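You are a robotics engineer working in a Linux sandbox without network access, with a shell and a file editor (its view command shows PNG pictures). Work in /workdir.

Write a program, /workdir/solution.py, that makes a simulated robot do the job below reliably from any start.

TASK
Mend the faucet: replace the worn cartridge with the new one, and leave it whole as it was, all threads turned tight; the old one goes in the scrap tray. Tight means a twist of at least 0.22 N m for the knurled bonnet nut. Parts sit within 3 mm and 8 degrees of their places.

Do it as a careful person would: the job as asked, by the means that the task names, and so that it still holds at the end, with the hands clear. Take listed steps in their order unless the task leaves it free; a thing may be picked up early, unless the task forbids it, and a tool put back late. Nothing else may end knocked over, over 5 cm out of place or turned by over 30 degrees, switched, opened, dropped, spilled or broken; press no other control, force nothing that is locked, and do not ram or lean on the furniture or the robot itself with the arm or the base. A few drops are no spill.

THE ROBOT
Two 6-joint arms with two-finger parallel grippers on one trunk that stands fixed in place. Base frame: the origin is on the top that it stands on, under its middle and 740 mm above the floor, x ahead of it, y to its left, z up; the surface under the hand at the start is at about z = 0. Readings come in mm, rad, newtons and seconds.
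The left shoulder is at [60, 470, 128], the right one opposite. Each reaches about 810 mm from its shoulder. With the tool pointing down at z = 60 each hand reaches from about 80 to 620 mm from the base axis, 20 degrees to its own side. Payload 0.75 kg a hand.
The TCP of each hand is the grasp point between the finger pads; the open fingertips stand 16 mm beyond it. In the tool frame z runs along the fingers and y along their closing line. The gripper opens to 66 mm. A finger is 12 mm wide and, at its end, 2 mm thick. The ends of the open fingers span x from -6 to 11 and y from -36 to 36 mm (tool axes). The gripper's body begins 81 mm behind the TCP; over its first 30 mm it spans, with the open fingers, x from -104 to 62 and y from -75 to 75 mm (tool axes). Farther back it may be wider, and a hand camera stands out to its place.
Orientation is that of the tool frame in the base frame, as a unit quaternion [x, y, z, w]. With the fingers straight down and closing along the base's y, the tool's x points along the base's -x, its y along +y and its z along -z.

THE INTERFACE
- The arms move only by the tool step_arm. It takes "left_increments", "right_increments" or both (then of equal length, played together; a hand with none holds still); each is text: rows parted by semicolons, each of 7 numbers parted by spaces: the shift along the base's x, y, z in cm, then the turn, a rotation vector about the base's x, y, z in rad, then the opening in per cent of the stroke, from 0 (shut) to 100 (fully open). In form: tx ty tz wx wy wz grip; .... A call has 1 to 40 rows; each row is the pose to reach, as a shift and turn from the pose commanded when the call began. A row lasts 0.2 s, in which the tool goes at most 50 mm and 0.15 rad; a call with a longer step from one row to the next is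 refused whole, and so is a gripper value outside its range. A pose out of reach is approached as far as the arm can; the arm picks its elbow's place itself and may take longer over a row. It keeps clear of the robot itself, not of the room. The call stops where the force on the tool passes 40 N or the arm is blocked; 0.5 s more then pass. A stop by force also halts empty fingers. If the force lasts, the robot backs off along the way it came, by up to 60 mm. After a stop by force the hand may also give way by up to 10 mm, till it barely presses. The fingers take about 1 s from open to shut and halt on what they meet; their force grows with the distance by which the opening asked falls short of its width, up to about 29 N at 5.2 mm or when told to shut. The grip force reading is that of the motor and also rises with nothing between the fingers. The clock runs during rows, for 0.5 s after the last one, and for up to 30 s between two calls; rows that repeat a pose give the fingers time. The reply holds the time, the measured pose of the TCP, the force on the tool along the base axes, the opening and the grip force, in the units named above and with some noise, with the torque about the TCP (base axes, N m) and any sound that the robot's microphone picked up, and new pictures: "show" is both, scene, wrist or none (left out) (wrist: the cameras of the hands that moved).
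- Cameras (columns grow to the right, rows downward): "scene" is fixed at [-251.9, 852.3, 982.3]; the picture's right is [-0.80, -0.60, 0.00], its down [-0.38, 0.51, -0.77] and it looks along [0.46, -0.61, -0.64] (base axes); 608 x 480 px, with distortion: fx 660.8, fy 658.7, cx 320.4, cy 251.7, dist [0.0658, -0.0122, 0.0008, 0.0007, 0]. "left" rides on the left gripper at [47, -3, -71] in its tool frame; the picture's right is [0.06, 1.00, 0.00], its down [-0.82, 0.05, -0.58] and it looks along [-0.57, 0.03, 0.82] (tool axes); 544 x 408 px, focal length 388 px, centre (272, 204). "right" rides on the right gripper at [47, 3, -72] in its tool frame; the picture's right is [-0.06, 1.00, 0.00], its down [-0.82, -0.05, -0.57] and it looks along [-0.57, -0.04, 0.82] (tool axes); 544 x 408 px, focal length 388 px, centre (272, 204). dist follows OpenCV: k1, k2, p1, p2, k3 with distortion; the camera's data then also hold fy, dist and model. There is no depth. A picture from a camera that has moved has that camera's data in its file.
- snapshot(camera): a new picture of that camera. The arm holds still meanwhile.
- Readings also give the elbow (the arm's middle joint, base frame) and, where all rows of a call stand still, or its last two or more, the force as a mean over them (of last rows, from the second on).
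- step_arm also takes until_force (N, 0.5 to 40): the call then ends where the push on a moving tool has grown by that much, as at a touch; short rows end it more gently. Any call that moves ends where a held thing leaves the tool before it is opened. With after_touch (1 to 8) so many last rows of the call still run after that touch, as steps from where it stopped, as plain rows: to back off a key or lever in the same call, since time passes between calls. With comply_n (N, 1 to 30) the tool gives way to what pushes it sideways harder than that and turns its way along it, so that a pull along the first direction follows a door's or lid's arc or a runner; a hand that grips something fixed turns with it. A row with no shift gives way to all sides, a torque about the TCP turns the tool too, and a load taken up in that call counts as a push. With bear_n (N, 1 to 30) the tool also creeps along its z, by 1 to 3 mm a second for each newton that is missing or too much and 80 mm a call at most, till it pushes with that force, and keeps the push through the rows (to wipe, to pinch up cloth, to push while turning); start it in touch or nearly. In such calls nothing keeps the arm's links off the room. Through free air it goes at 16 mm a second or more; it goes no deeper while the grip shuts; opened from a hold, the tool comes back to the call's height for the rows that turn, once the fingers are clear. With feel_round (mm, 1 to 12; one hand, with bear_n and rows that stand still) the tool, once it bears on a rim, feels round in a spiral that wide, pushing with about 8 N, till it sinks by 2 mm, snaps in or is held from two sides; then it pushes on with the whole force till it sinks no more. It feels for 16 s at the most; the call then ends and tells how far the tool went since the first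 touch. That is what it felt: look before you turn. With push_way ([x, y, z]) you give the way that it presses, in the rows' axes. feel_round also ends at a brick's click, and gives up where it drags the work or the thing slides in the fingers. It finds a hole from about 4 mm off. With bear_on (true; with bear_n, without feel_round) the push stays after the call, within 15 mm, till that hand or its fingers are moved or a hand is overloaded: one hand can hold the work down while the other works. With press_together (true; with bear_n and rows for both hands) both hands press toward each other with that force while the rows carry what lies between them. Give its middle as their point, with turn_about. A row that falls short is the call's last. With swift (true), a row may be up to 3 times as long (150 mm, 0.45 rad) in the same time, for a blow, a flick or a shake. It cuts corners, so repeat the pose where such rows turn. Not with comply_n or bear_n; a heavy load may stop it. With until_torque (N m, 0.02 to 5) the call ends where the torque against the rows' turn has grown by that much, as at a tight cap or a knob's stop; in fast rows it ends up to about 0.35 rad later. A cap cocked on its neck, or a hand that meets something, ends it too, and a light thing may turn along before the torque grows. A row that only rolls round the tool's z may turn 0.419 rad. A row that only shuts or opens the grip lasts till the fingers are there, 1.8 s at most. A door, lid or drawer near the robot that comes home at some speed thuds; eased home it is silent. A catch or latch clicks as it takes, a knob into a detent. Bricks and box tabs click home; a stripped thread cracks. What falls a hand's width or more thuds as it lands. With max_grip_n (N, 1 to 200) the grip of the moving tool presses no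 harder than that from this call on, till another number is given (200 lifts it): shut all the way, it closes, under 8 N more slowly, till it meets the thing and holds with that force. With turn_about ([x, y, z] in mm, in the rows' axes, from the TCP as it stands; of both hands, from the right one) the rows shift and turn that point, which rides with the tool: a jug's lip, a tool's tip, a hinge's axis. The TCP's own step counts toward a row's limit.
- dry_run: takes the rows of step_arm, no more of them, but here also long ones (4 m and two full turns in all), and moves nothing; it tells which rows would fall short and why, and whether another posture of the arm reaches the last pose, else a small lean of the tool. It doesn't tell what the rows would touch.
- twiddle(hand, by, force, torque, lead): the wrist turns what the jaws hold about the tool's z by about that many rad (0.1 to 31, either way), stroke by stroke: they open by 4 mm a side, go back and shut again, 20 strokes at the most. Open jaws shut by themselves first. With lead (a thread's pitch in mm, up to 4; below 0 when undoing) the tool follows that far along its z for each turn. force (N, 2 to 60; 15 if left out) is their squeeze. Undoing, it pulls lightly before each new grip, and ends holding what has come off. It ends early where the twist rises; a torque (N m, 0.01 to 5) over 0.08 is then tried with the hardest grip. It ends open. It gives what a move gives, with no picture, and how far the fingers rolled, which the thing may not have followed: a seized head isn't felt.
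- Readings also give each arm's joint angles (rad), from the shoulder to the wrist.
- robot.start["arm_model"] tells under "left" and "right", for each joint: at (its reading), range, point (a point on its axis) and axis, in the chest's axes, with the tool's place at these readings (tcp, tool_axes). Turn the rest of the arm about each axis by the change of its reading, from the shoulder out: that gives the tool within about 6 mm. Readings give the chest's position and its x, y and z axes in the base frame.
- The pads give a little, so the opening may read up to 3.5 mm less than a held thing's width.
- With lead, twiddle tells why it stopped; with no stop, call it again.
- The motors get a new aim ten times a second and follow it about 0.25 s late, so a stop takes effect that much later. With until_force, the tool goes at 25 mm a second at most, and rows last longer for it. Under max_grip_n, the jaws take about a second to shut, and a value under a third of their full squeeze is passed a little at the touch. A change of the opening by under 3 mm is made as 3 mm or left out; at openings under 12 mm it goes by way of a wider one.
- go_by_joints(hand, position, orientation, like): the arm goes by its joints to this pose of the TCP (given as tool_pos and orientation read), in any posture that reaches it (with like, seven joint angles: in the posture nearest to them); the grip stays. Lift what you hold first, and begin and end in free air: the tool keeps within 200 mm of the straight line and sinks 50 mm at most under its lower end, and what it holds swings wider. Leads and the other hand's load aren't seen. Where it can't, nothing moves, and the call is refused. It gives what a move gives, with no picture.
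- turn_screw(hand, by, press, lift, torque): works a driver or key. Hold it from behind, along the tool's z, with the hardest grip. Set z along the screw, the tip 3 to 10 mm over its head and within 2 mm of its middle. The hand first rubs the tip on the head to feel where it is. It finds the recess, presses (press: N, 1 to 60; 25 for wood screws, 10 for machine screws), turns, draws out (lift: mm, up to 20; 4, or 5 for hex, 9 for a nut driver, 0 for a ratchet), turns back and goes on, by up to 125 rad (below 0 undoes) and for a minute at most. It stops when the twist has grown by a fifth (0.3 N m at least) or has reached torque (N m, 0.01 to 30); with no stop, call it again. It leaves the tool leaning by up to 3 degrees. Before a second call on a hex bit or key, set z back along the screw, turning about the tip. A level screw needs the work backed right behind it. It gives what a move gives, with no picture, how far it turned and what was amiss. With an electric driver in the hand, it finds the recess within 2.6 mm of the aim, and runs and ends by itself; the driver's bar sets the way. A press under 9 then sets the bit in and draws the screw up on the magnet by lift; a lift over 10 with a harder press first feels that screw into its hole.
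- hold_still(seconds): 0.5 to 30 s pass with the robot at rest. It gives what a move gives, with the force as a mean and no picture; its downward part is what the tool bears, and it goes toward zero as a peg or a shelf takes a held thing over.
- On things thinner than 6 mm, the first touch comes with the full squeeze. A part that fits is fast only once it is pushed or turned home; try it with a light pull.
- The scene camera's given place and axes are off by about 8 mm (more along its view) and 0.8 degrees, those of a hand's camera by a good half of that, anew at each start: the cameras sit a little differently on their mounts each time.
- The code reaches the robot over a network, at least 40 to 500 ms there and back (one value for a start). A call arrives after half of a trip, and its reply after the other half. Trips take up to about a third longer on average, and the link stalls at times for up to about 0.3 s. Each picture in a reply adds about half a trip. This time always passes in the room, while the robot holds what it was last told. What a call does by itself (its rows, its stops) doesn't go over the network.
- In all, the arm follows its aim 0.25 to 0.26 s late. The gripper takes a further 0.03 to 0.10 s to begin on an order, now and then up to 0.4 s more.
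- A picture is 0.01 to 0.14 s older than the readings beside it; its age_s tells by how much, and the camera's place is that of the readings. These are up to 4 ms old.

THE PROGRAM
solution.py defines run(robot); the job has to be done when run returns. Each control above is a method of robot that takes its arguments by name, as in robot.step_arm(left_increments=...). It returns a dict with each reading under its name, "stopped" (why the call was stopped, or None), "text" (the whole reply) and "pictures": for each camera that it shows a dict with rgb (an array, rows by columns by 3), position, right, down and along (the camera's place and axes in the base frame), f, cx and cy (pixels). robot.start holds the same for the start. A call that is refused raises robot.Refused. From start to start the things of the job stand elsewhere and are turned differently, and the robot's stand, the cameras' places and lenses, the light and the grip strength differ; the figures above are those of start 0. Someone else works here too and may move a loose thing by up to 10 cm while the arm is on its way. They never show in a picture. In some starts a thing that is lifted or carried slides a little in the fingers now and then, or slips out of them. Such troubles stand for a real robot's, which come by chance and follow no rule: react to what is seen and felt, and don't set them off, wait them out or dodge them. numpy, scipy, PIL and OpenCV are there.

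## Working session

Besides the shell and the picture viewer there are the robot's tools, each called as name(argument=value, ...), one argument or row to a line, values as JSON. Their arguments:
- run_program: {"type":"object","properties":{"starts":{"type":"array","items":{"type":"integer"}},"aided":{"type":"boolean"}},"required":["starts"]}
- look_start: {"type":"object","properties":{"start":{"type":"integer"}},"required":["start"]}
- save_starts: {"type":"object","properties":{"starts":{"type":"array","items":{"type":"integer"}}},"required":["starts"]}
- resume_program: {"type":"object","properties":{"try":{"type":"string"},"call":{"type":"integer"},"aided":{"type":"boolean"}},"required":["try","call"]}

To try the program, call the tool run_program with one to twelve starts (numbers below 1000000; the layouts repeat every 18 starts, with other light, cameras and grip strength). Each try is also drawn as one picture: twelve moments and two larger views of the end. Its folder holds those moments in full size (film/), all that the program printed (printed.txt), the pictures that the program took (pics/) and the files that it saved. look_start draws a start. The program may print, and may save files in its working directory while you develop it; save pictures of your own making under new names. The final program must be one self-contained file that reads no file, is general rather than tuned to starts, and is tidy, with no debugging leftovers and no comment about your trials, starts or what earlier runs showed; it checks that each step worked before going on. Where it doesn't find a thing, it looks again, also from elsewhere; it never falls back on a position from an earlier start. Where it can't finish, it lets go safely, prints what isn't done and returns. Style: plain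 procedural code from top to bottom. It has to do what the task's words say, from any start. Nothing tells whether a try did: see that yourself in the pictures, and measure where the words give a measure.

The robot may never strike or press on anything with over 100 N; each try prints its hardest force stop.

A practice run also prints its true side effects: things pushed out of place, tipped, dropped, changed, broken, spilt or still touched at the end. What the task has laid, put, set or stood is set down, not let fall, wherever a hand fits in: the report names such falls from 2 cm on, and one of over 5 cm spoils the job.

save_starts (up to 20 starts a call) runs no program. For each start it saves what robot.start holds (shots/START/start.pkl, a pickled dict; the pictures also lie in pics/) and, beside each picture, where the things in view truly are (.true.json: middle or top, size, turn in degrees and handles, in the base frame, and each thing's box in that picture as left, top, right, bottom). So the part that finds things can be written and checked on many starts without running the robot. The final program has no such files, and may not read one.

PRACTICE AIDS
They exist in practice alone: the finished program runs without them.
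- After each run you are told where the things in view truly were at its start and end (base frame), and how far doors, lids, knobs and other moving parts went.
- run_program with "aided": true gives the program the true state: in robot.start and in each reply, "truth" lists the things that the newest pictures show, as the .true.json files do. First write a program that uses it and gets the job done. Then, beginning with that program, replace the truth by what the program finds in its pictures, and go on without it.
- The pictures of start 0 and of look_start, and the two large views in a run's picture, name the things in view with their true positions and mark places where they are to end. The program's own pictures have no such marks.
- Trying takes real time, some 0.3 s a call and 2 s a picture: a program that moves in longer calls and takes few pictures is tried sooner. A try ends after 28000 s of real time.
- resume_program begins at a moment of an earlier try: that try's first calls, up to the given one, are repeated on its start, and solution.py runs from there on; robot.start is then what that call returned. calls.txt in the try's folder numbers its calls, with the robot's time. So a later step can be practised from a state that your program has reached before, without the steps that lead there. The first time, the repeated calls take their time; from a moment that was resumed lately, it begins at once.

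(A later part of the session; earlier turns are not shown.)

```bash
cd /workdir; python3 -c "
import json,pickle
for i in range(18):
    seen={}
    for c in ('scene','left','right'):
        for t in json.load(open(f'shots/{i}/pics/000_{c}.true.json'))['things']:
            if 'centre' in t and 'size' in t: seen[t['name']]=t
            elif 'centre' in t and c=='scene': print('      ?',t)
    d=pickle.load(open(f'shots/{i}/start.pkl','rb'))
    print(i, d['left_tool_pos'],d['right_tool_pos'],d['left_orientation'],d['right_orientation'],d['pictures']['scene']['position'], d['arm_model']['left']['point'][1],d['chest position'])
    print('   ', '; '.join(f\"{n.split()[-1] if 'tray' not in n else n[:5]}: {[int(x) for x in t['centre']]} {int(t['yaw'])}\" for n,t in sorted(seen.items())))
"
```

```text
0 [311.4, 168.6, 311.5] [268.9, -103.8, 286.3] [0.002, 1.0, 0.007, -0.006] [-0.003, 1.0, -0.009, -0.005] [-251.9  852.3  982.3] [60.0, 470.0, 0.0] [0.2, 0.0, 128.0]
    cap: [375, -7, 121] -115; handle: [341, 9, 150] -115; faucet: [343, 8, 59] -115; leaflet: [614, 259, 133] -91; cartridge: [334, 314, 37] 119; scrap: [330, -279, 15] -69; white: [327, 364, 8] -83
1 [318.7, 154.1, 286.4] [272.2, -94.1, 286.1] [0.002, 1.0, 0.009, -0.007] [-0.003, 1.0, -0.01, -0.006] [-473.5  971.   617. ] [60.0, 470.0, 0.0] [0.0, -0.1, 128.0]
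    cap: [324, 47, 121] -106; handle: [287, 57, 150] -106; faucet: [290, 57, 59] -106; leaflet: [587, 289, 133] -88; cartridge: [355, 275, 37] -6; scrap: [328, -228, 15] -73; white: [359, 308, 8] -92
2 [266.7, 111.2, 286.5] [265.2, -114.7, 306.8] [0.003, 1.0, 0.009, -0.006] [-0.003, 1.0, -0.009, -0.004] [-440.3 -659.8 1005.1] [60.0, 470.0, 0.0] [-0.1, -0.1, 128.0]
    cap: [299, -61, 121] -150; handle: [280, -28, 150] -150; faucet: [281, -31, 59] -150; leaflet: [561, 293, 133] -91; cartridge: [325, 333, 37] -20; scrap: [303, -269, 15] -82; white: [339, 285, 8] -89
      ? {'name': 'orange crew t-shirt', 'centre': [557.0, -367.0, 44.0], 'corners': [[641.0, -468.0, 2.0], [620.0, -292.0, 61.0], [467.0, -296.0, 3.0], [492.0, -515.0, 7.0]], 'top_z': 144.0, 'own_corners': [[463.0, -375.0, 3.0], [567.0, -349.0, 2.0], [476.0, -496.0, 12.0], [488.0, -308.0, 1.0]], 'lies_open': 0.12, 'neck': [667.0, -399.0, 5.0], 'box': [507, 299, 645, 489]}
3 [300.4, 187.3, 287.0] [300.1, -470.3, 324.2] [0.002, 1.0, 0.007, -0.006] [-0.002, 1.0, 0.0, -0.009] [ -52.6 -910.   358.3] [60.0, 470.0, 0.0] [-0.0, 0.1, 128.1]
    cap: [380, 84, 121] -134; handle: [352, 110, 150] -134; faucet: [354, 109, 59] -134; leaflet: [599, 319, 133] -90; cartridge: [329, 391, 37] 127; scrap: [330, -226, 15] -60; white: [291, 393, 8] -106
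4 [281.1, 216.1, 287.5] [280.6, -65.1, 285.4] [0.002, 1.0, 0.007, -0.006] [-0.004, 1.0, -0.01, -0.006] [ -10.  -130.5 1055.1] [60.0, 470.0, 0.0] [0.1, -0.0, 127.9]
    cap: [306, 81, 121] -56; handle: [274, 60, 150] -56; faucet: [277, 62, 59] -56; leaflet: [593, 187, 133] -98; cartridge: [330, 356, 37] -140; scrap: [332, -322, 15] -101; white: [311, 322, 8] -114
5 [264.5, 117.8, 286.3] [274.2, -89.1, 285.8] [0.003, 1.0, 0.009, -0.005] [-0.004, 1.0, -0.01, -0.006] [ -9.4 967.9 830. ] [60.0, 470.0, 0.0] [-0.2, 0.0, 128.1]
    cap: [324, 46, 121] -24; handle: [309, 11, 150] -24; faucet: [310, 14, 59] -24; leaflet: [565, 139, 133] -93; cartridge: [312, 249, 37] -87; scrap: [297, -291, 15] -109; white: [350, 239, 8] -114
      ? {'name': 'orange crew t-shirt', 'centre': [557.0, -418.0, 44.0], 'corners': [[641.0, -518.0, 2.0], [620.0, -342.0, 61.0], [467.0, -347.0, 3.0], [492.0, -565.0, 7.0]], 'top_z': 144.0, 'own_corners': [[463.0, -425.0, 3.0], [567.0, -399.0, 2.0], [476.0, -546.0, 12.0], [488.0, -358.0, 1.0]], 'lies_open': 0.12, 'neck': [667.0, -449.0, 5.0], 'box': [258, 77, 353, 162]}
6 [268.9, 105.5, 286.3] [317.6, -153.6, 286.6] [0.003, 1.0, 0.009, -0.005] [-0.003, 1.0, -0.007, -0.005] [171.  750.  755.7] [60.0, 470.0, 0.0] [0.1, -0.1, 127.8]
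    cap: [338, -18, 121] -63; handle: [304, -36, 150] -63; faucet: [306, -35, 59] -63; leaflet: [625, 266, 133] -90; cartridge: [396, 307, 37] -152; scrap: [332, -326, 15] -87; white: [365, 337, 8] -101
      ? {'name': 'orange crew t-shirt', 'centre': [557.0, -418.0, 44.0], 'corners': [[641.0, -518.0, 2.0], [620.0, -342.0, 61.0], [467.0, -347.0, 3.0], [492.0, -565.0, 7.0]], 'top_z': 144.0, 'own_corners': [[463.0, -425.0, 3.0], [567.0, -399.0, 2.0], [476.0, -546.0, 12.0], [488.0, -358.0, 1.0]], 'lies_open': 0.12, 'neck': [667.0, -449.0, 5.0], 'box': [480, 243, 571, 336]}
7 [274.3, 91.3, 285.7] [295.9, -194.3, 323.1] [0.004, 1.0, 0.01, -0.005] [-0.002, 1.0, -0.008, -0.004] [-796.5 -788.7 1177.4] [60.0, 470.0, 0.0] [-0.1, 0.2, 128.2]
    cap: [326, -74, 121] -124; handle: [295, -53, 150] -124; faucet: [297, -54, 59] -124; leaflet: [578, 193, 133] -104; cartridge: [331, 322, 37] 60; scrap: [335, -310, 15] -105; white: [291, 344, 8] -80
      ? {'name': 'orange crew t-shirt', 'centre': [557.0, -367.0, 44.0], 'corners': [[641.0, -468.0, 2.0], [620.0, -292.0, 61.0], [467.0, -296.0, 3.0], [492.0, -515.0, 7.0]], 'top_z': 144.0, 'own_corners': [[463.0, -375.0, 3.0], [567.0, -349.0, 2.0], [476.0, -496.0, 12.0], [488.0, -308.0, 1.0]], 'lies_open': 0.12, 'neck': [667.0, -399.0, 5.0], 'box': [561, 367, 646, 492]}
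8 [255.1, 332.4, 342.2] [300.5, -469.7, 324.0] [0.001, 1.0, 0.005, -0.006] [0.002, 1.0, -0.001, -0.008] [-104.5 -568.2  877. ] [60.0, 470.0, 0.0] [0.0, -0.1, 127.8]
    cap: [290, 151, 121] -90; handle: [252, 151, 150] -90; faucet: [255, 151, 59] -90; leaflet: [594, 232, 133] -92; cartridge: [394, 403, 37] -178; scrap: [302, -237, 15] -85; white: [365, 369, 8] -110
      ? {'name': 'orange crew t-shirt', 'centre': [507.0, -368.0, 44.0], 'corners': [[591.0, -468.0, 2.0], [570.0, -292.0, 61.0], [417.0, -297.0, 3.0], [442.0, -515.0, 7.0]], 'top_z': 144.0, 'own_corners': [[413.0, -375.0, 3.0], [517.0, -349.0, 2.0], [426.0, -496.0, 12.0], [438.0, -308.0, 1.0]], 'lies_open': 0.12, 'neck': [617.0, -399.0, 5.0], 'box': [610, 339, 644, 424]}
9 [285.8, 209.8, 319.4] [280.0, -67.6, 285.2] [0.002, 1.0, 0.007, -0.007] [-0.004, 1.0, -0.01, -0.006] [-246.1 -582.9  665.8] [60.0, 470.0, 0.0] [0.3, 0.0, 128.0]
    cap: [276, 73, 121] -71; handle: [240, 61, 150] -71; faucet: [243, 62, 59] -71; leaflet: [517, 246, 133] -92; cartridge: [278, 331, 37] 58; scrap: [233, -248, 15] -90; white: [301, 351, 8] -110
      ? {'name': 'orange crew t-shirt', 'centre': [507.0, -368.0, 44.0], 'corners': [[591.0, -468.0, 2.0], [570.0, -292.0, 61.0], [417.0, -297.0, 3.0], [442.0, -515.0, 7.0]], 'top_z': 144.0, 'own_corners': [[413.0, -375.0, 3.0], [517.0, -349.0, 2.0], [426.0, -496.0, 12.0], [438.0, -308.0, 1.0]], 'lies_open': 0.12, 'neck': [617.0, -399.0, 5.0], 'box': [358, 92, 450, 171]}
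10 [303.2, 183.5, 287.1] [272.8, -92.4, 285.7] [0.002, 1.0, 0.007, -0.007] [-0.004, 1.0, -0.01, -0.006] [-405.3  650.5 1202.7] [60.0, 470.0, 0.0] [-0.0, -0.1, 128.0]
    cap: [206, 23, 121] -155; handle: [190, 57, 150] -155; faucet: [191, 55, 59] -155; leaflet: [535, 339, 133] -90; cartridge: [246, 332, 37] 6; scrap: [308, -260, 15] -84; white: [252, 358, 8] -75
      ? {'name': 'orange crew t-shirt', 'centre': [457.0, -417.0, 44.0], 'corners': [[541.0, -518.0, 2.0], [520.0, -342.0, 61.0], [367.0, -346.0, 3.0], [392.0, -565.0, 7.0]], 'top_z': 144.0, 'own_corners': [[363.0, -425.0, 3.0], [467.0, -399.0, 2.0], [376.0, -546.0, 12.0], [388.0, -358.0, 1.0]], 'lies_open': 0.12, 'neck': [567.0, -449.0, 5.0], 'box': [459, 280, 614, 440]}
11 [327.9, 260.6, 286.9] [300.4, -470.7, 323.9] [0.001, 1.0, 0.007, -0.008] [0.004, 1.0, 0.001, -0.009] [-338.8 -675.5  674.5] [60.0, 470.0, 0.0] [-0.2, 0.1, 128.0]
    cap: [285, 98, 121] -85; handle: [247, 95, 150] -85; faucet: [250, 95, 59] -85; leaflet: [482, 181, 133] -92; cartridge: [253, 263, 37] 162; scrap: [219, -240, 15] -110; white: [257, 298, 8] -80
12 [314.2, 164.1, 286.5] [282.0, -58.9, 285.6] [0.001, 1.0, 0.009, -0.007] [-0.004, 1.0, -0.01, -0.005] [-107.2 -108.6 1001.3] [60.0, 470.0, 0.0] [-0.1, 0.0, 128.0]
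    cap: [239, 18, 121] -113; handle: [205, 33, 150] -113; faucet: [207, 32, 59] -113; leaflet: [509, 223, 133] -85; cartridge: [288, 355, 37] 48; scrap: [234, -245, 15] -85; white: [257, 336, 8] -58
13 [314.6, 162.1, 286.5] [280.6, -65.5, 285.7] [0.002, 1.0, 0.008, -0.006] [-0.004, 1.0, -0.01, -0.005] [-102.8   10.7 1042.5] [60.0, 470.0, 0.0] [-0.2, 0.0, 128.0]
    cap: [262, 45, 121] -82; handle: [224, 39, 150] -82; faucet: [227, 40, 59] -82; leaflet: [558, 208, 133] -83; cartridge: [305, 347, 37] -107; scrap: [291, -314, 15] -61; white: [334, 346, 8] -86
      ? {'name': 'orange crew t-shirt', 'centre': [507.0, -367.0, 44.0], 'corners': [[591.0, -468.0, 2.0], [570.0, -292.0, 61.0], [417.0, -296.0, 3.0], [442.0, -515.0, 7.0]], 'top_z': 144.0, 'own_corners': [[413.0, -375.0, 3.0], [517.0, -349.0, 2.0], [426.0, -496.0, 12.0], [438.0, -308.0, 1.0]], 'lies_open': 0.12, 'neck': [617.0, -399.0, 5.0], 'box': [422, 278, 515, 370]}
14 [282.3, 214.9, 287.9] [300.4, -469.8, 324.4] [0.001, 1.0, 0.007, -0.005] [0.002, 1.0, 0.0, -0.009] [ -681.5 -1079.4  1239.7] [60.0, 470.0, 0.0] [-0.0, -0.1, 127.9]
    cap: [217, 64, 121] -171; handle: [211, 101, 150] -171; faucet: [211, 99, 59] -171; leaflet: [519, 259, 133] -91; cartridge: [282, 340, 37] -104; scrap: [317, -237, 15] -79; white: [285, 377, 8] -85
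      ? {'name': 'orange crew t-shirt', 'centre': [507.0, -468.0, 44.0], 'corners': [[591.0, -568.0, 2.0], [570.0, -392.0, 61.0], [417.0, -397.0, 3.0], [442.0, -615.0, 7.0]], 'top_z': 144.0, 'own_corners': [[413.0, -475.0, 3.0], [517.0, -449.0, 2.0], [426.0, -596.0, 12.0], [438.0, -408.0, 1.0]], 'lies_open': 0.12, 'neck': [617.0, -499.0, 5.0], 'box': [302, 102, 374, 180]}
15 [280.0, 70.5, 285.7] [297.0, -191.8, 287.4] [0.004, 1.0, 0.01, -0.005] [-0.002, 1.0, -0.007, -0.006] [-189.2  788.3 1011.8] [60.0, 470.0, 0.0] [-0.1, 0.0, 128.0]
    cap: [303, -63, 121] -83; handle: [265, -67, 150] -83; faucet: [268, -67, 59] -83; leaflet: [524, 181, 133] -86; cartridge: [298, 273, 37] -77; scrap: [301, -315, 15] -66; white: [301, 241, 8] -86
16 [310.7, 169.5, 286.6] [274.2, -88.8, 285.5] [0.002, 1.0, 0.008, -0.006] [-0.003, 1.0, -0.01, -0.005] [  93.4 -787.2  535.8] [60.0, 470.0, 0.0] [0.0, -0.0, 128.0]
    cap: [331, -8, 121] -146; handle: [310, 23, 150] -146; faucet: [311, 21, 59] -146; leaflet: [613, 205, 133] -87; cartridge: [383, 331, 37] -173; scrap: [319, -254, 15] -58; white: [351, 303, 8] -104
      ? {'name': 'orange crew t-shirt', 'centre': [557.0, -418.0, 44.0], 'corners': [[641.0, -518.0, 2.0], [620.0, -342.0, 61.0], [467.0, -347.0, 3.0], [492.0, -565.0, 7.0]], 'top_z': 144.0, 'own_corners': [[463.0, -425.0, 3.0], [567.0, -399.0, 2.0], [476.0, -546.0, 12.0], [488.0, -358.0, 1.0]], 'lies_open': 0.12, 'neck': [667.0, -449.0, 5.0], 'box': [438, 3, 567, 123]}
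17 [277.4, 81.2, 286.2] [286.0, -209.6, 329.4] [0.003, 1.0, 0.009, -0.005] [-0.002, 1.0, -0.007, -0.006] [  37.2   69.5 1085.1] [60.0, 470.0, 0.0] [0.1, 0.1, 128.0]
    cap: [264, -67, 121] -117; handle: [230, -50, 150] -117; faucet: [232, -51, 59] -117; leaflet: [599, 190, 133] -92; cartridge: [351, 346, 37] 45; scrap: [282, -309, 15] -62; white: [312, 304, 8] -91
```

```bash
mkdir -p /workdir/dev; cd /workdir; cat > dev/base.py <<'EOF'
import numpy as np, cv2, pickle, json
from scipy.spatial.transform import Rotation as Rot

DOWN = np.diag([-1.0, 1.0, -1.0])
S = {}
LOG = []

def note(r):
    S['r'] = r
    return r

def pose(h):
    r = S['r']
    return np.array(r[h + '_tool_pos'], float), Rot.from_quat(r[h + '_orientation']).as_matrix()

def rz(a): return Rot.from_rotvec([0, 0, a]).as_matrix()
def ry(a): return Rot.from_rotvec([0, a, 0]).as_matrix()
def rx(a): return Rot.from_rotvec([a, 0, 0]).as_matrix()

def init(robot):
    S['robot'] = robot
    note(robot.start)
    for h in ('left', 'right'):
        S[h] = list(pose(h)) + [100.0]

def brief(h):
    r = S['r']
    p, R = pose(h)
    e = Rot.from_matrix(R @ DOWN.T).as_rotvec()
    return f"{h} t={r['clock']} p={p} rv={np.degrees(e).round(1)} F={r[h+'_wrist_force']} T={r[h+'_wrist_torque']} w={r[h+'_grip_width']} g={r[h+'_grip_force']} stop={r['stopped']}"

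def move(h, p=None, R=None, g=None, step=30.0, astep=0.12, hold=0, **kw):
    p0, R0, g0 = S[h]
    p = p0 if p is None else np.array(p, float)
    R = R0 if R is None else R
    g = g0 if g is None else g
    w = Rot.from_matrix(R @ R0.T).as_rotvec()
    n = max(1, int(np.ceil(max(np.linalg.norm(p - p0) / step, np.linalg.norm(w) / astep))))
    rows = [np.r_[(p - p0) * k / n / 10, w * k / n, g] for k in range(1, n + 1)]
    rows += [rows[-1]] * hold
    txt = '; '.join(' '.join(f'{v:.4f}' for v in row) for row in rows)
    r = note(S['robot'].step_arm(**{h + '_increments': txt}, **kw))
    S[h] = [p, R, g]
    print(brief(h))
    return r

def snap(h, tag=''):
    r = S['robot'].snapshot(camera=h)
    note({**S['r'], **r})
    LOG.append((tag, h, r))
    return r['pictures'][h]

def dump():
    pickle.dump(LOG, open('log.pkl', 'wb'))

def truth(r, name):
    for t in r.get('truth', []):
        if t['name'] == name and 'centre' in t:
            return t
EOF
cat > dev/e1.py <<'EOF'
def run(robot):
    init(robot)
    print(robot.start.get('truth'))
    print([a for a in dir(robot) if not a.startswith('_')])
    # leaflet
    move('left', [380, 330, 300], ry(-0.45) @ DOWN)
    r = snap('left', 'leaf1')
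    print(S['r'].keys()); print(S['r']['text'])
    move('left', [440, 380, 280], ry(-0.45) @ DOWN)
    snap('left', 'leaf2')
    move('left', [440, 160, 280], ry(-0.45) @ DOWN)
    snap('left', 'leaf3')
    move('left', [440, 260, 220], ry(-0.45) @ DOWN)
    snap('left', 'leaf4')
    move('left', [440, 380, 190], ry(-0.45) @ DOWN)
    snap('left', 'leaf5')
    move('left', [300, 314, 150], DOWN)
    snap('left', 'cart')
    move('left', [300, 314, 90], DOWN)
    snap('left', 'cart')
    move('left', [300, 314, 250], DOWN)
    move('right', [330, -7, 260], DOWN)
    snap('right', 'f1')
    move('right', [350, -7, 210], DOWN)
    snap('right', 'f2')
    move('right', [350, -100, 210], DOWN)
    move('right', [375, -100, 150], rz(np.pi/2) @ ry(-0.4) @ DOWN)
    snap('right', 'f3')
    snap('scene')
    dump()
EOF
cat dev/base.py dev/e1.py > solution.py
```

```text
(no output)
```

run_program(
  starts=[0],
  aided=true,
)

```text
start 0: the program ran to its end; ended at 21 s after 23 calls; force stops 0; side effects: none; picture: runs/003_start0/film.png
truly, at the start (base frame, mm): faucet middle [343.0, 8.0, 59.0], turned -115.0 degrees; new cartridge middle [334.0, 314.0, 37.0], turned 119.0 degrees; chrome dome cap middle [375.0, -7.0, 121.0], turned -115.0 degrees; chrome lever handle middle [341.0, 9.0, 150.0], turned -115.0 degrees; scrap tray top [330.0, -279.0, 4.0], turned -69.0 degrees; scrap tray middle [330.0, -279.0, 15.0], turned -69.0 degrees; white parts tray middle [327.0, 364.0, 8.0], turned -83.0 degrees; faucet leaflet middle [614.0, 259.0, 133.0], turned -91.0 degrees
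truly, at the end (base frame, mm): faucet middle [343.0, 8.0, 59.0], turned -115.0 degrees; new cartridge middle [334.0, 314.0, 37.0], turned 119.0 degrees; chrome dome cap middle [375.0, -7.0, 121.0], turned -115.0 degrees; chrome lever handle middle [341.0, 9.0, 150.0], turned -115.0 degrees; scrap tray top [330.0, -279.0, 4.0], turned -69.0 degrees; scrap tray middle [330.0, -279.0, 15.0], turned -69.0 degrees; white parts tray middle [327.0, 364.0, 8.0], turned -83.0 degrees; orange crew t-shirt middle [557.0, -368.0, 44.0], its own corners (two of the hem, then the upper outer ends) [[463.0, -375.0, 3.0], [567.0, -349.0, 2.0], [476.0, -496.0, 12.0], [488.0, -308.0, 1.0]], the middle of its top edge [667.0, -399.0, 5.0], 12% lying open; faucet leaflet middle [614.0, 259.0, 133.0], turned -91.0 degrees
, 'yaw': -115.0, 'tilt': 0, 'foot_top_z': [137.0, 163.0]}, {'name': 'scrap tray', 'top': [330.0, -279.0, 4.0], 'size': [154.0, 124.0], 'yaw': -69.0}, {'name': 'scrap tray', 'centre': [330.0, -279.0, 15.0], 'size': [160.0, 130.0, 30.0], 'yaw': -69.0, 'tilt': 0, 'foot_top_z': [0.0, 30.0]}, {'name': 'white parts tray', 'centre': [327.0, 364.0, 8.0], 'size': [150.0, 120.0, 16.0], 'yaw': -83.0, 'tilt': 0, 'foot_top_z': [0.0, 16.0]}, {'name': 'faucet leaflet', 'centre': [614.0, 259.0, 133.0], 'size': [420.0, 193.0, 265.0], 'yaw': -91.0, 'tilt': 0, 'foot_top_z': [0.0, 265.0]}]
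['Refused', 'start']
left t=1.9 p=[381.4 328.3 301.1] rv=[ -0.5 -25.1  -0.3] F=[3.7, -3.2, 3.1] T=[0.0, 0.08, 0.1] w=66.0 g=0.1 stop=None
dict_keys(['stopped', 'text', 'clock', 'left_tool_pos', 'left_orientation', 'left_wrist_force', 'left_wrist_torque', 'left_grip_width', 'left_grip_force', 'left_joint angles', 'left_elbow', 'right_tool_pos', 'right_orientation', 'right_wrist_force', 'right_wrist_torque', 'right_grip_width', 'right_grip_force', 'right_joint angles', 'right_elbow', "left joints allow a turn about the tool's z of", 'chest position', 'chest axes', 'truth', 'pictures', 'taken'])
taken
left t=3.1 p=[435.4 382.1 277.7] rv=[ -0.5 -25.1  -0.1] F=[-3.8, 1.0, -3.1] T=[0.03, 0.05, 0.05] w=66.0 g=0.0 stop=None
left t=5.4 p=[437.8 164.  277.3] rv=[ -0.2 -25.3  -0.5] F=[-4.6, 4.7, -3.5] T=[-0.06, 0.04, -0.05] w=66.0 g=0.0 stop=None
left t=6.8 p=[438.7 259.9 217.4] rv=[  0.1 -25.   -0.1] F=[6.0, -4.2, 0.2] T=[0.08, -0.03, 0.04] w=66.0 g=0.0 stop=None
left t=8.5 p=[438.6 379.6 187.6] rv=[ -0.5 -25.   -0.1] F=[4.9, -2.5, 1.1] T=[0.04, 0.06, 0.08] w=66.0 g=0.1 stop=None
left t=10.3 p=[301.5 316.9 151.5] rv=[-0.3 -0.2  0.1] F=[4.1, -1.6, -0.6] T=[0.03, -0.07, -0.06] w=66.0 g=0.0 stop=None
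left t=11.4 p=[298.8 316.2  97.2] rv=[-0.5 -0.3  0.1] F=[1.5, 0.4, 2.6] T=[0.09, 0.0, -0.06] w=66.0 g=0.0 stop=None
left t=13.2 p=[299.4 315.6 247.7] rv=[0.1 0.7 0.1] F=[-0.6, -0.7, -1.7] T=[0.0, 0.0, 0.06] w=66.0 g=0.2 stop=None
right t=14.5 p=[310.  -35.  264.4] rv=[-0.5  0.3  0.3] F=[-2.3, -4.1, -1.3] T=[0.04, 0.05, 0.06] w=66.0 g=0.0 stop=None
right t=15.7 p=[332.2 -33.7 204.4] rv=[-1.3  0.8 -0.1] F=[5.9, 11.9, 3.8] T=[-0.07, 0.0, -0.07] w=66.0 g=0.0 stop=None
right t=17.1 p=[ 332.2 -126.4  211.1] rv=[-0.8  0.7 -0.1] F=[5.0, 6.3, 2.0] T=[-0.05, 0.02, -0.09] w=66.0 g=0.0 stop=None
right t=20.5 p=[ 356.1 -128.6  160.6] rv=[ 18.7 -16.8  88.8] F=[-0.4, 1.0, 2.3] T=[-0.07, 0.0, -0.04] w=66.0 g=0.0 stop=None
```

```bash
cd /workdir; ls -R runs/003_start0 | head -70; cat runs/003_start0/calls.txt | cut -c1-300; python3 -c "
import pickle
L=pickle.load(open('runs/003_start0/log.pkl','rb'))
print(L[-2][2]['text'])
for k,v in L[-2][2].items():
    if k not in ('pictures','truth'): print(k,v)
"
```

```text
runs/003_start0:
calls.txt
film
film.png
log.pkl
pics
printed.txt
solution.py

runs/003_start0/film:
00_0s.png
01_0s.png
02_5s.png
03_5s.png
04_10s.png
05_10s.png
06_16s.png
07_16s.png
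08_21s.png
09_21s.png
10_21s.png
11_21s.png

runs/003_start0/pics:
000_left.json
000_left.png
000_right.json
000_right.png
000_scene.json
000_scene.png
002_left.json
002_left.png
004_left.json
004_left.png
007_left.json
007_left.png
009_left.json
009_left.png
011_left.json
011_left.png
013_left.json
013_left.png
016_left.json
016_left.png
019_right.json
019_right.png
022_right.json
022_right.png
025_right.json
025_right.png
026_scene.json
026_scene.png
1 1.9 s step_arm
2 1.9 s snapshot
3 3.1 s step_arm
4 3.2 s snapshot
5 5.4 s step_arm
6 5.4 s snapshot
7 6.8 s step_arm
8 6.9 s snapshot
9 8.5 s step_arm
10 8.5 s snapshot
11 10.3 s step_arm
12 10.4 s snapshot
13 11.4 s step_arm
14 11.4 s snapshot
15 13.2 s step_arm
16 14.5 s step_arm
17 14.5 s snapshot
18 15.7 s step_arm
19 15.7 s snapshot
20 17.1 s step_arm
21 20.5 s step_arm
22 20.6 s snapshot
23 20.6 s snapshot
taken
stopped None
text taken
taken 
```

View /workdir/runs/003_start0/film.png

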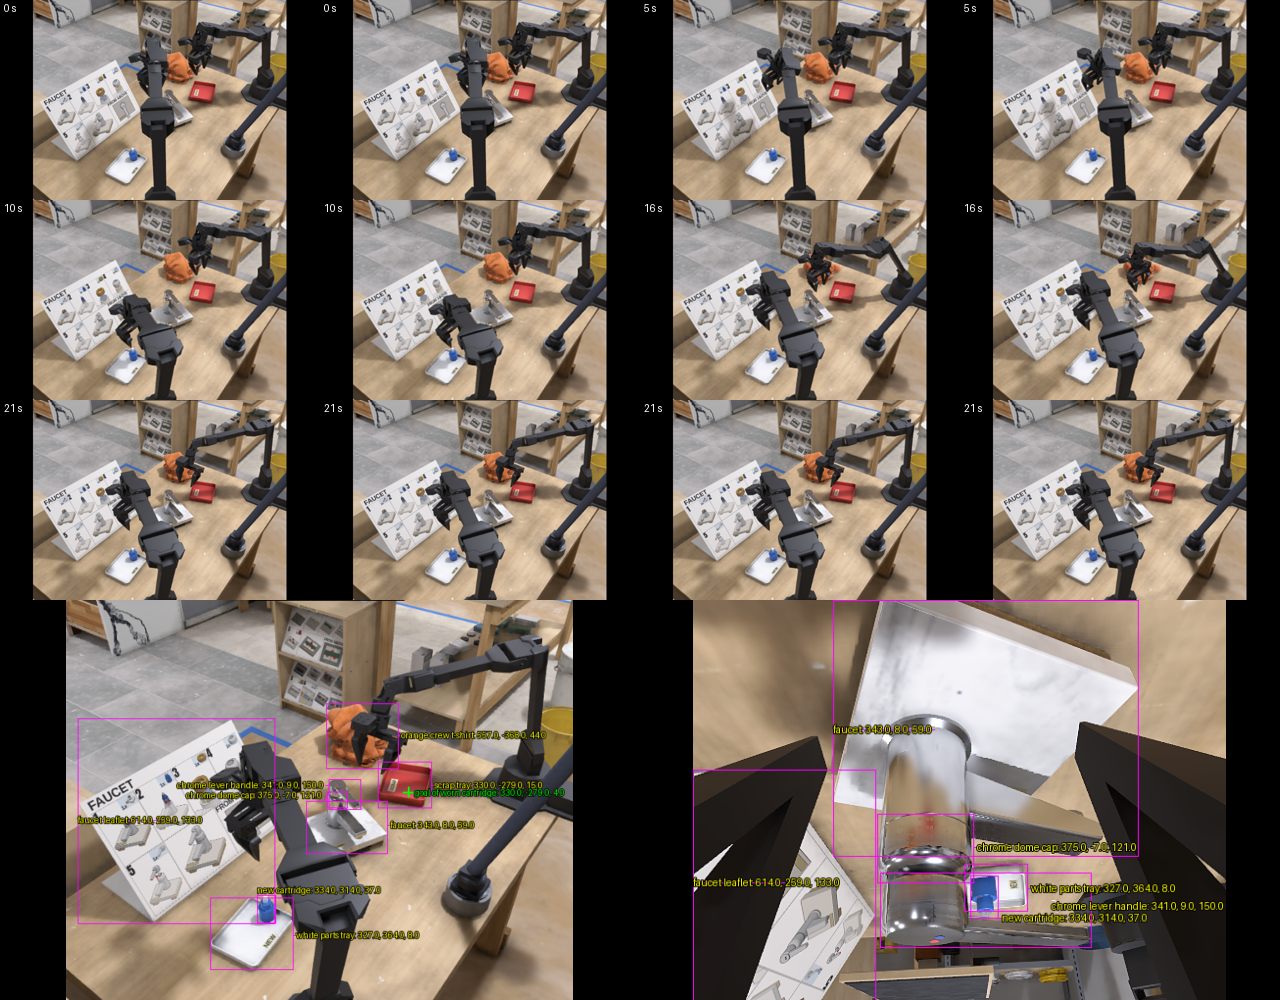

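```bash
cd /workdir; cat > dev/mont.py <<'EOF'
import sys
from PIL import Image
def mont(files,out,cols=2,scale=1.0,rot=True,crop=None):
    ims=[]
    for f in files:
        im=Image.open(f).convert('RGB')
        if crop: im=im.crop(crop)
        if rot and 'scene' not in f: im=im.rotate(180)
        ims.append(im.resize((int(im.width*scale),int(im.height*scale)),Image.LANCZOS))
    w=max(i.width for i in ims);h=max(i.height for i in ims)
    M=Image.new('RGB',(w*cols,h*((len(ims)+cols-1)//cols)))
    for k,i in enumerate(ims): M.paste(i,((k%cols)*w,(k//cols)*h))
    M.save(out)
if __name__=='__main__':
    import argparse
    ap=argparse.ArgumentParser()
    ap.add_argument('files',nargs='+');ap.add_argument('-o',default='pics/v.png');ap.add_argument('-c',type=int,default=2);ap.add_argument('-s',type=float,default=1);ap.add_argument('--norot',action='store_true');ap.add_argument('--crop',type=int,nargs=4)
    a=ap.parse_args()
    mont(a.files,a.o,a.c,a.s,not a.norot,a.crop)
EOF
cd runs/003_start0/pics; python3 ../../../dev/mont.py 002_left.png 004_left.png 007_left.png 011_left.png -s 1.6 -o /workdir/pics/v.png;  python3 ../../../dev/mont.py 013_left.png 016_left.png 022_right.png 025_right.png -s 1.6 -o /workdir/pics/v2.png
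```

```text
(no output)
```

View /workdir/pics/v.png

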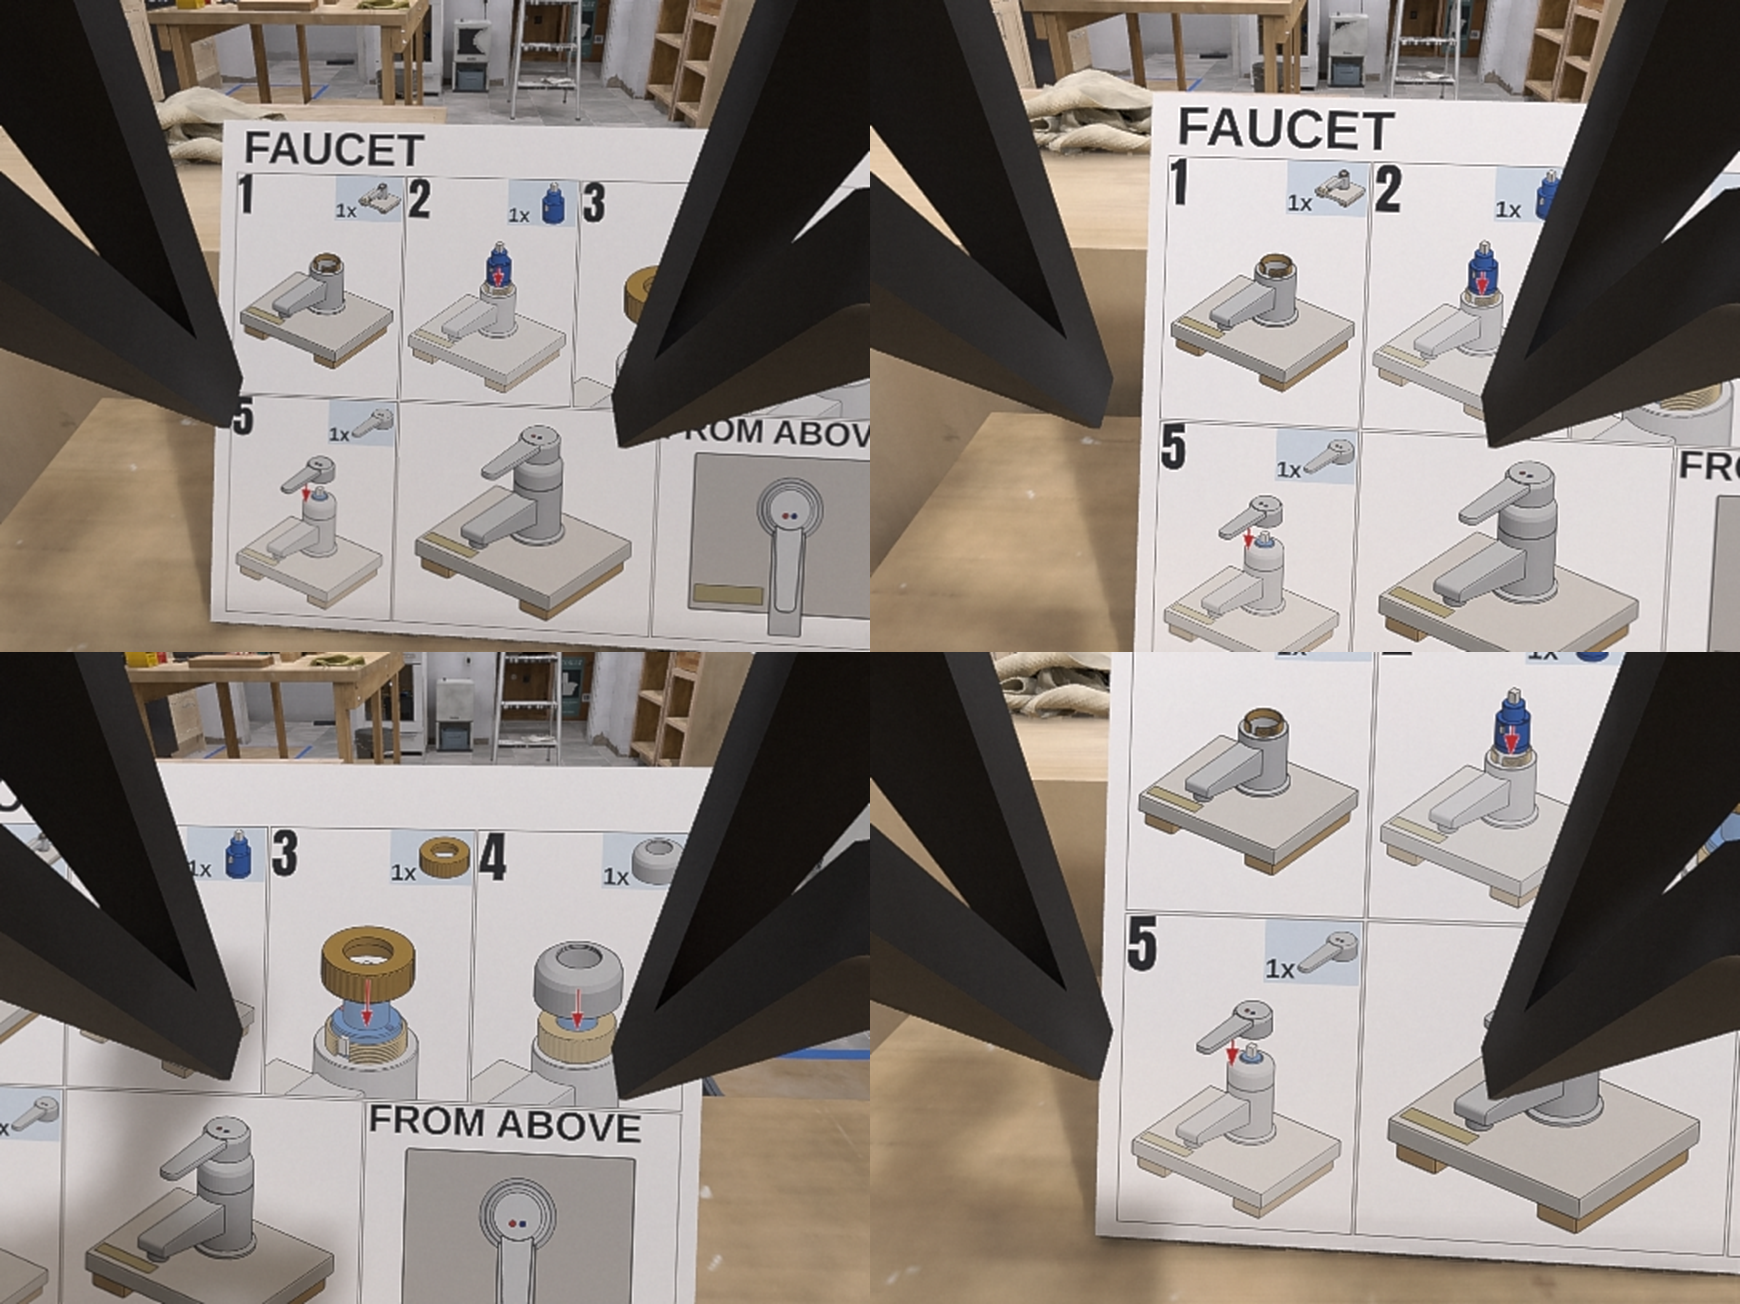

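View /workdir/pics/v2.png

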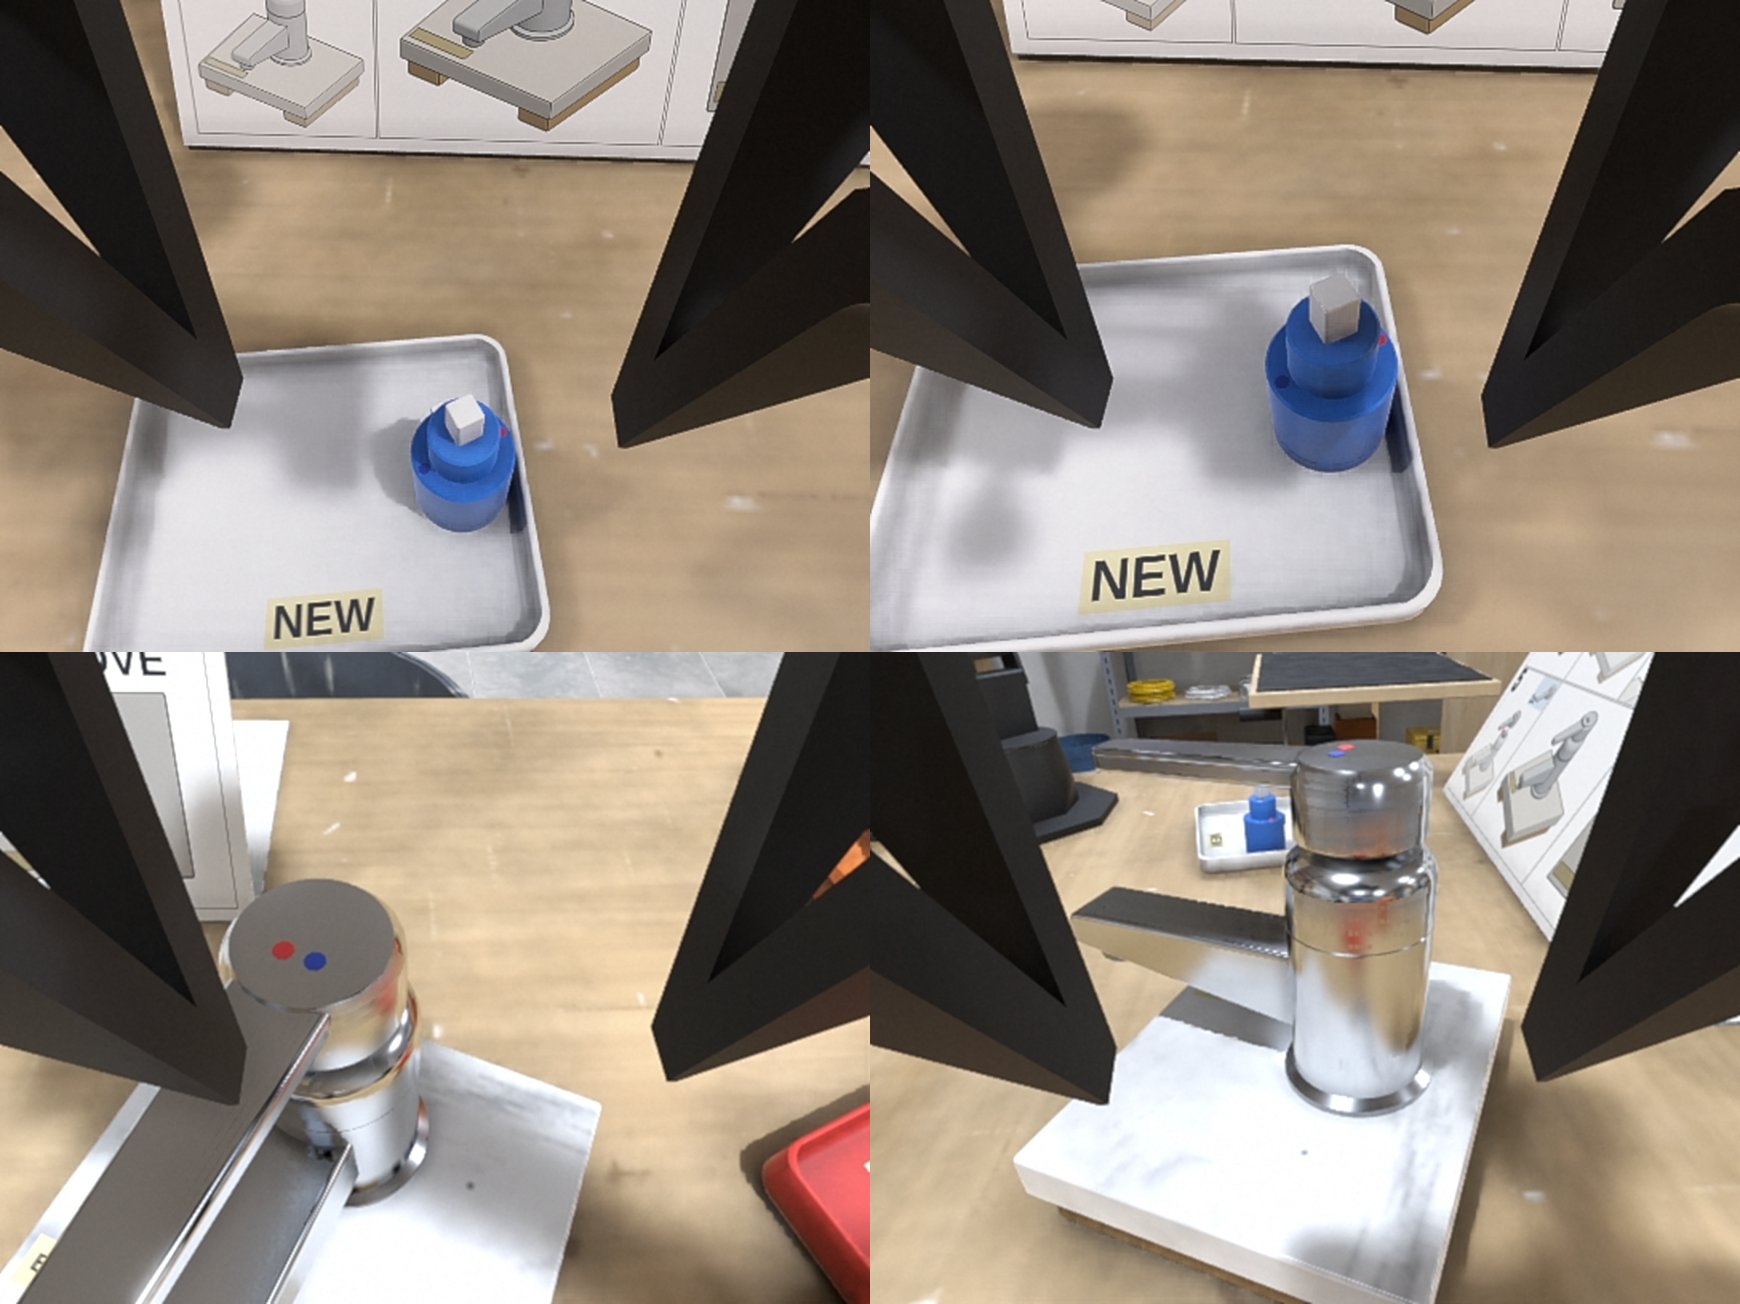

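```bash
cd /workdir; cat > dev/base.py <<'EOF'
import numpy as np, cv2, pickle, json
from scipy.spatial.transform import Rotation as Rot

DOWN = np.diag([-1.0, 1.0, -1.0])
S = {}
LOG = []
np.set_printoptions(precision=2, suppress=True, linewidth=160)

def note(r):
    S['r'] = {**S.get('r', {}), **r}
    return r

def pose(h):
    r = S['r']
    return np.array(r[h + '_tool_pos'], float), Rot.from_quat(r[h + '_orientation']).as_matrix()

def rz(a): return Rot.from_rotvec([0, 0, np.radians(a)]).as_matrix()
def ry(a): return Rot.from_rotvec([0, np.radians(a), 0]).as_matrix()
def rx(a): return Rot.from_rotvec([np.radians(a), 0, 0]).as_matrix()
def ori(yaw, tilt=0): return rz(yaw) @ ry(-tilt) @ DOWN

def init(robot):
    S['robot'] = robot
    note(robot.start)
    for h in ('left', 'right'):
        S[h] = 100.0 if S['r'][h + '_grip_force'] < 3 else 0.0

def brief(h):
    r = S['r']
    p, R = pose(h)
    yaw = np.degrees(np.arctan2(-R[0, 1], R[1, 1]))
    return f"{h[0]} t={r['clock']} p={p} yaw={yaw:.1f} z={np.degrees(R[:2,2]).round(1)} F={r[h+'_wrist_force']} T={r[h+'_wrist_torque']} w={r[h+'_grip_width']} g={r[h+'_grip_force']}" + (f" STOP={r['stopped']}" if r['stopped'] else '')

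def extra(r):
    known = ('clock', 'left_', 'right_', 'chest', 'left joints', 'right joints', 'pictures')
    return ' | '.join(l for l in r['text'].split('\n') if not l.startswith(known))

def rel(h, d=(0, 0, 0), w=(0, 0, 0), g=None, step=30.0, astep=0.12, hold=0, quiet=False, **kw):
    d = np.array(d, float); w = np.array(w, float)
    if g is not None: S[h] = g
    n = max(1, int(np.ceil(max(np.linalg.norm(d) / step, np.linalg.norm(w) / astep))))
    rows = [np.r_[d * k / n / 10, w * k / n, S[h]] for k in range(1, n + 1)]
    rows += [rows[-1]] * hold
    txt = '; '.join(' '.join(f'{v:.4f}' for v in row) for row in rows)
    r = note(S['robot'].step_arm(**{h + '_increments': txt}, **kw))
    if not quiet: print(brief(h), extra(r))
    return r

def move(h, p=None, R=None, fine=0, **kw):
    for k in range(fine + 1):
        p0, R0 = pose(h)
        p = p0 if p is None else np.array(p, float)
        R = R0 if R is None else R
        r = rel(h, p - p0, Rot.from_matrix(R @ R0.T).as_rotvec(), **kw)
    return r

def call(name, h, **kw):
    r = note(getattr(S['robot'], name)(hand=h, **kw))
    print(name, kw, brief(h), extra(r))
    return r

def snap(h, tag=''):
    r = S['robot'].snapshot(camera=h)
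    note(r)
    LOG.append(dict(tag=tag, h=h, pic=r['pictures'][h], r={k: v for k, v in S['r'].items() if k != 'pictures'}))
    return r['pictures'][h]

def dump():
    pickle.dump(LOG, open('log.pkl', 'wb'))

def truth(name):
    for t in S['r'].get('truth', []):
        if t['name'] == name and 'centre' in t:
            return t

def show_truth():
    for t in S['r'].get('truth', []):
        if 'centre' in t and 'size' in t and 'tray' not in t['name'] and 'leaflet' not in t['name']:
            print('   ', t['name'], t['centre'], t['size'], t['yaw'], t['tilt'], t['foot_top_z'])
EOF
cat > dev/e2.py <<'EOF'
def run(robot):
    init(robot)
    c = np.array(truth('chrome dome cap')['centre']); yaw = truth('faucet')['yaw'] + 90
    h = 'left'
    move('right', [200, -330, 290])
    x, y = c[:2]
    for dy, dx, z, tl in ((0, 0, 260, 0), (0, 30, 260, -20), (-60, 0, 230, 0), (-120, 0, 230, 0), (-180, 0, 230, 0), (-90, 40, 250, -20), (0, 0, 210, 0)):
        off = rz(yaw + dy) @ [dx, 0, 0]
        move(h, [x + off[0], y + off[1], z], ori(yaw + dy, tl), fine=1)
        snap(h, 'f')
    move(h, [x, y, 185], ori(yaw), fine=2)
    snap(h, 'f')
    move(h, [x, y, 155], ori(yaw), fine=2, step=10)
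    snap(h, 'f')
    rel(h, g=0, hold=3)
    snap(h, 'grip')
    for k in range(6):
        rel(h, [0, 0, 5], step=2)
    snap(h, 'lift')
    show_truth()
    rel(h, [0, 0, 30])
    snap(h, 'lift')
    show_truth()
    dump()
EOF
cat dev/base.py dev/e2.py > solution.py
```

```text
(no output)
```

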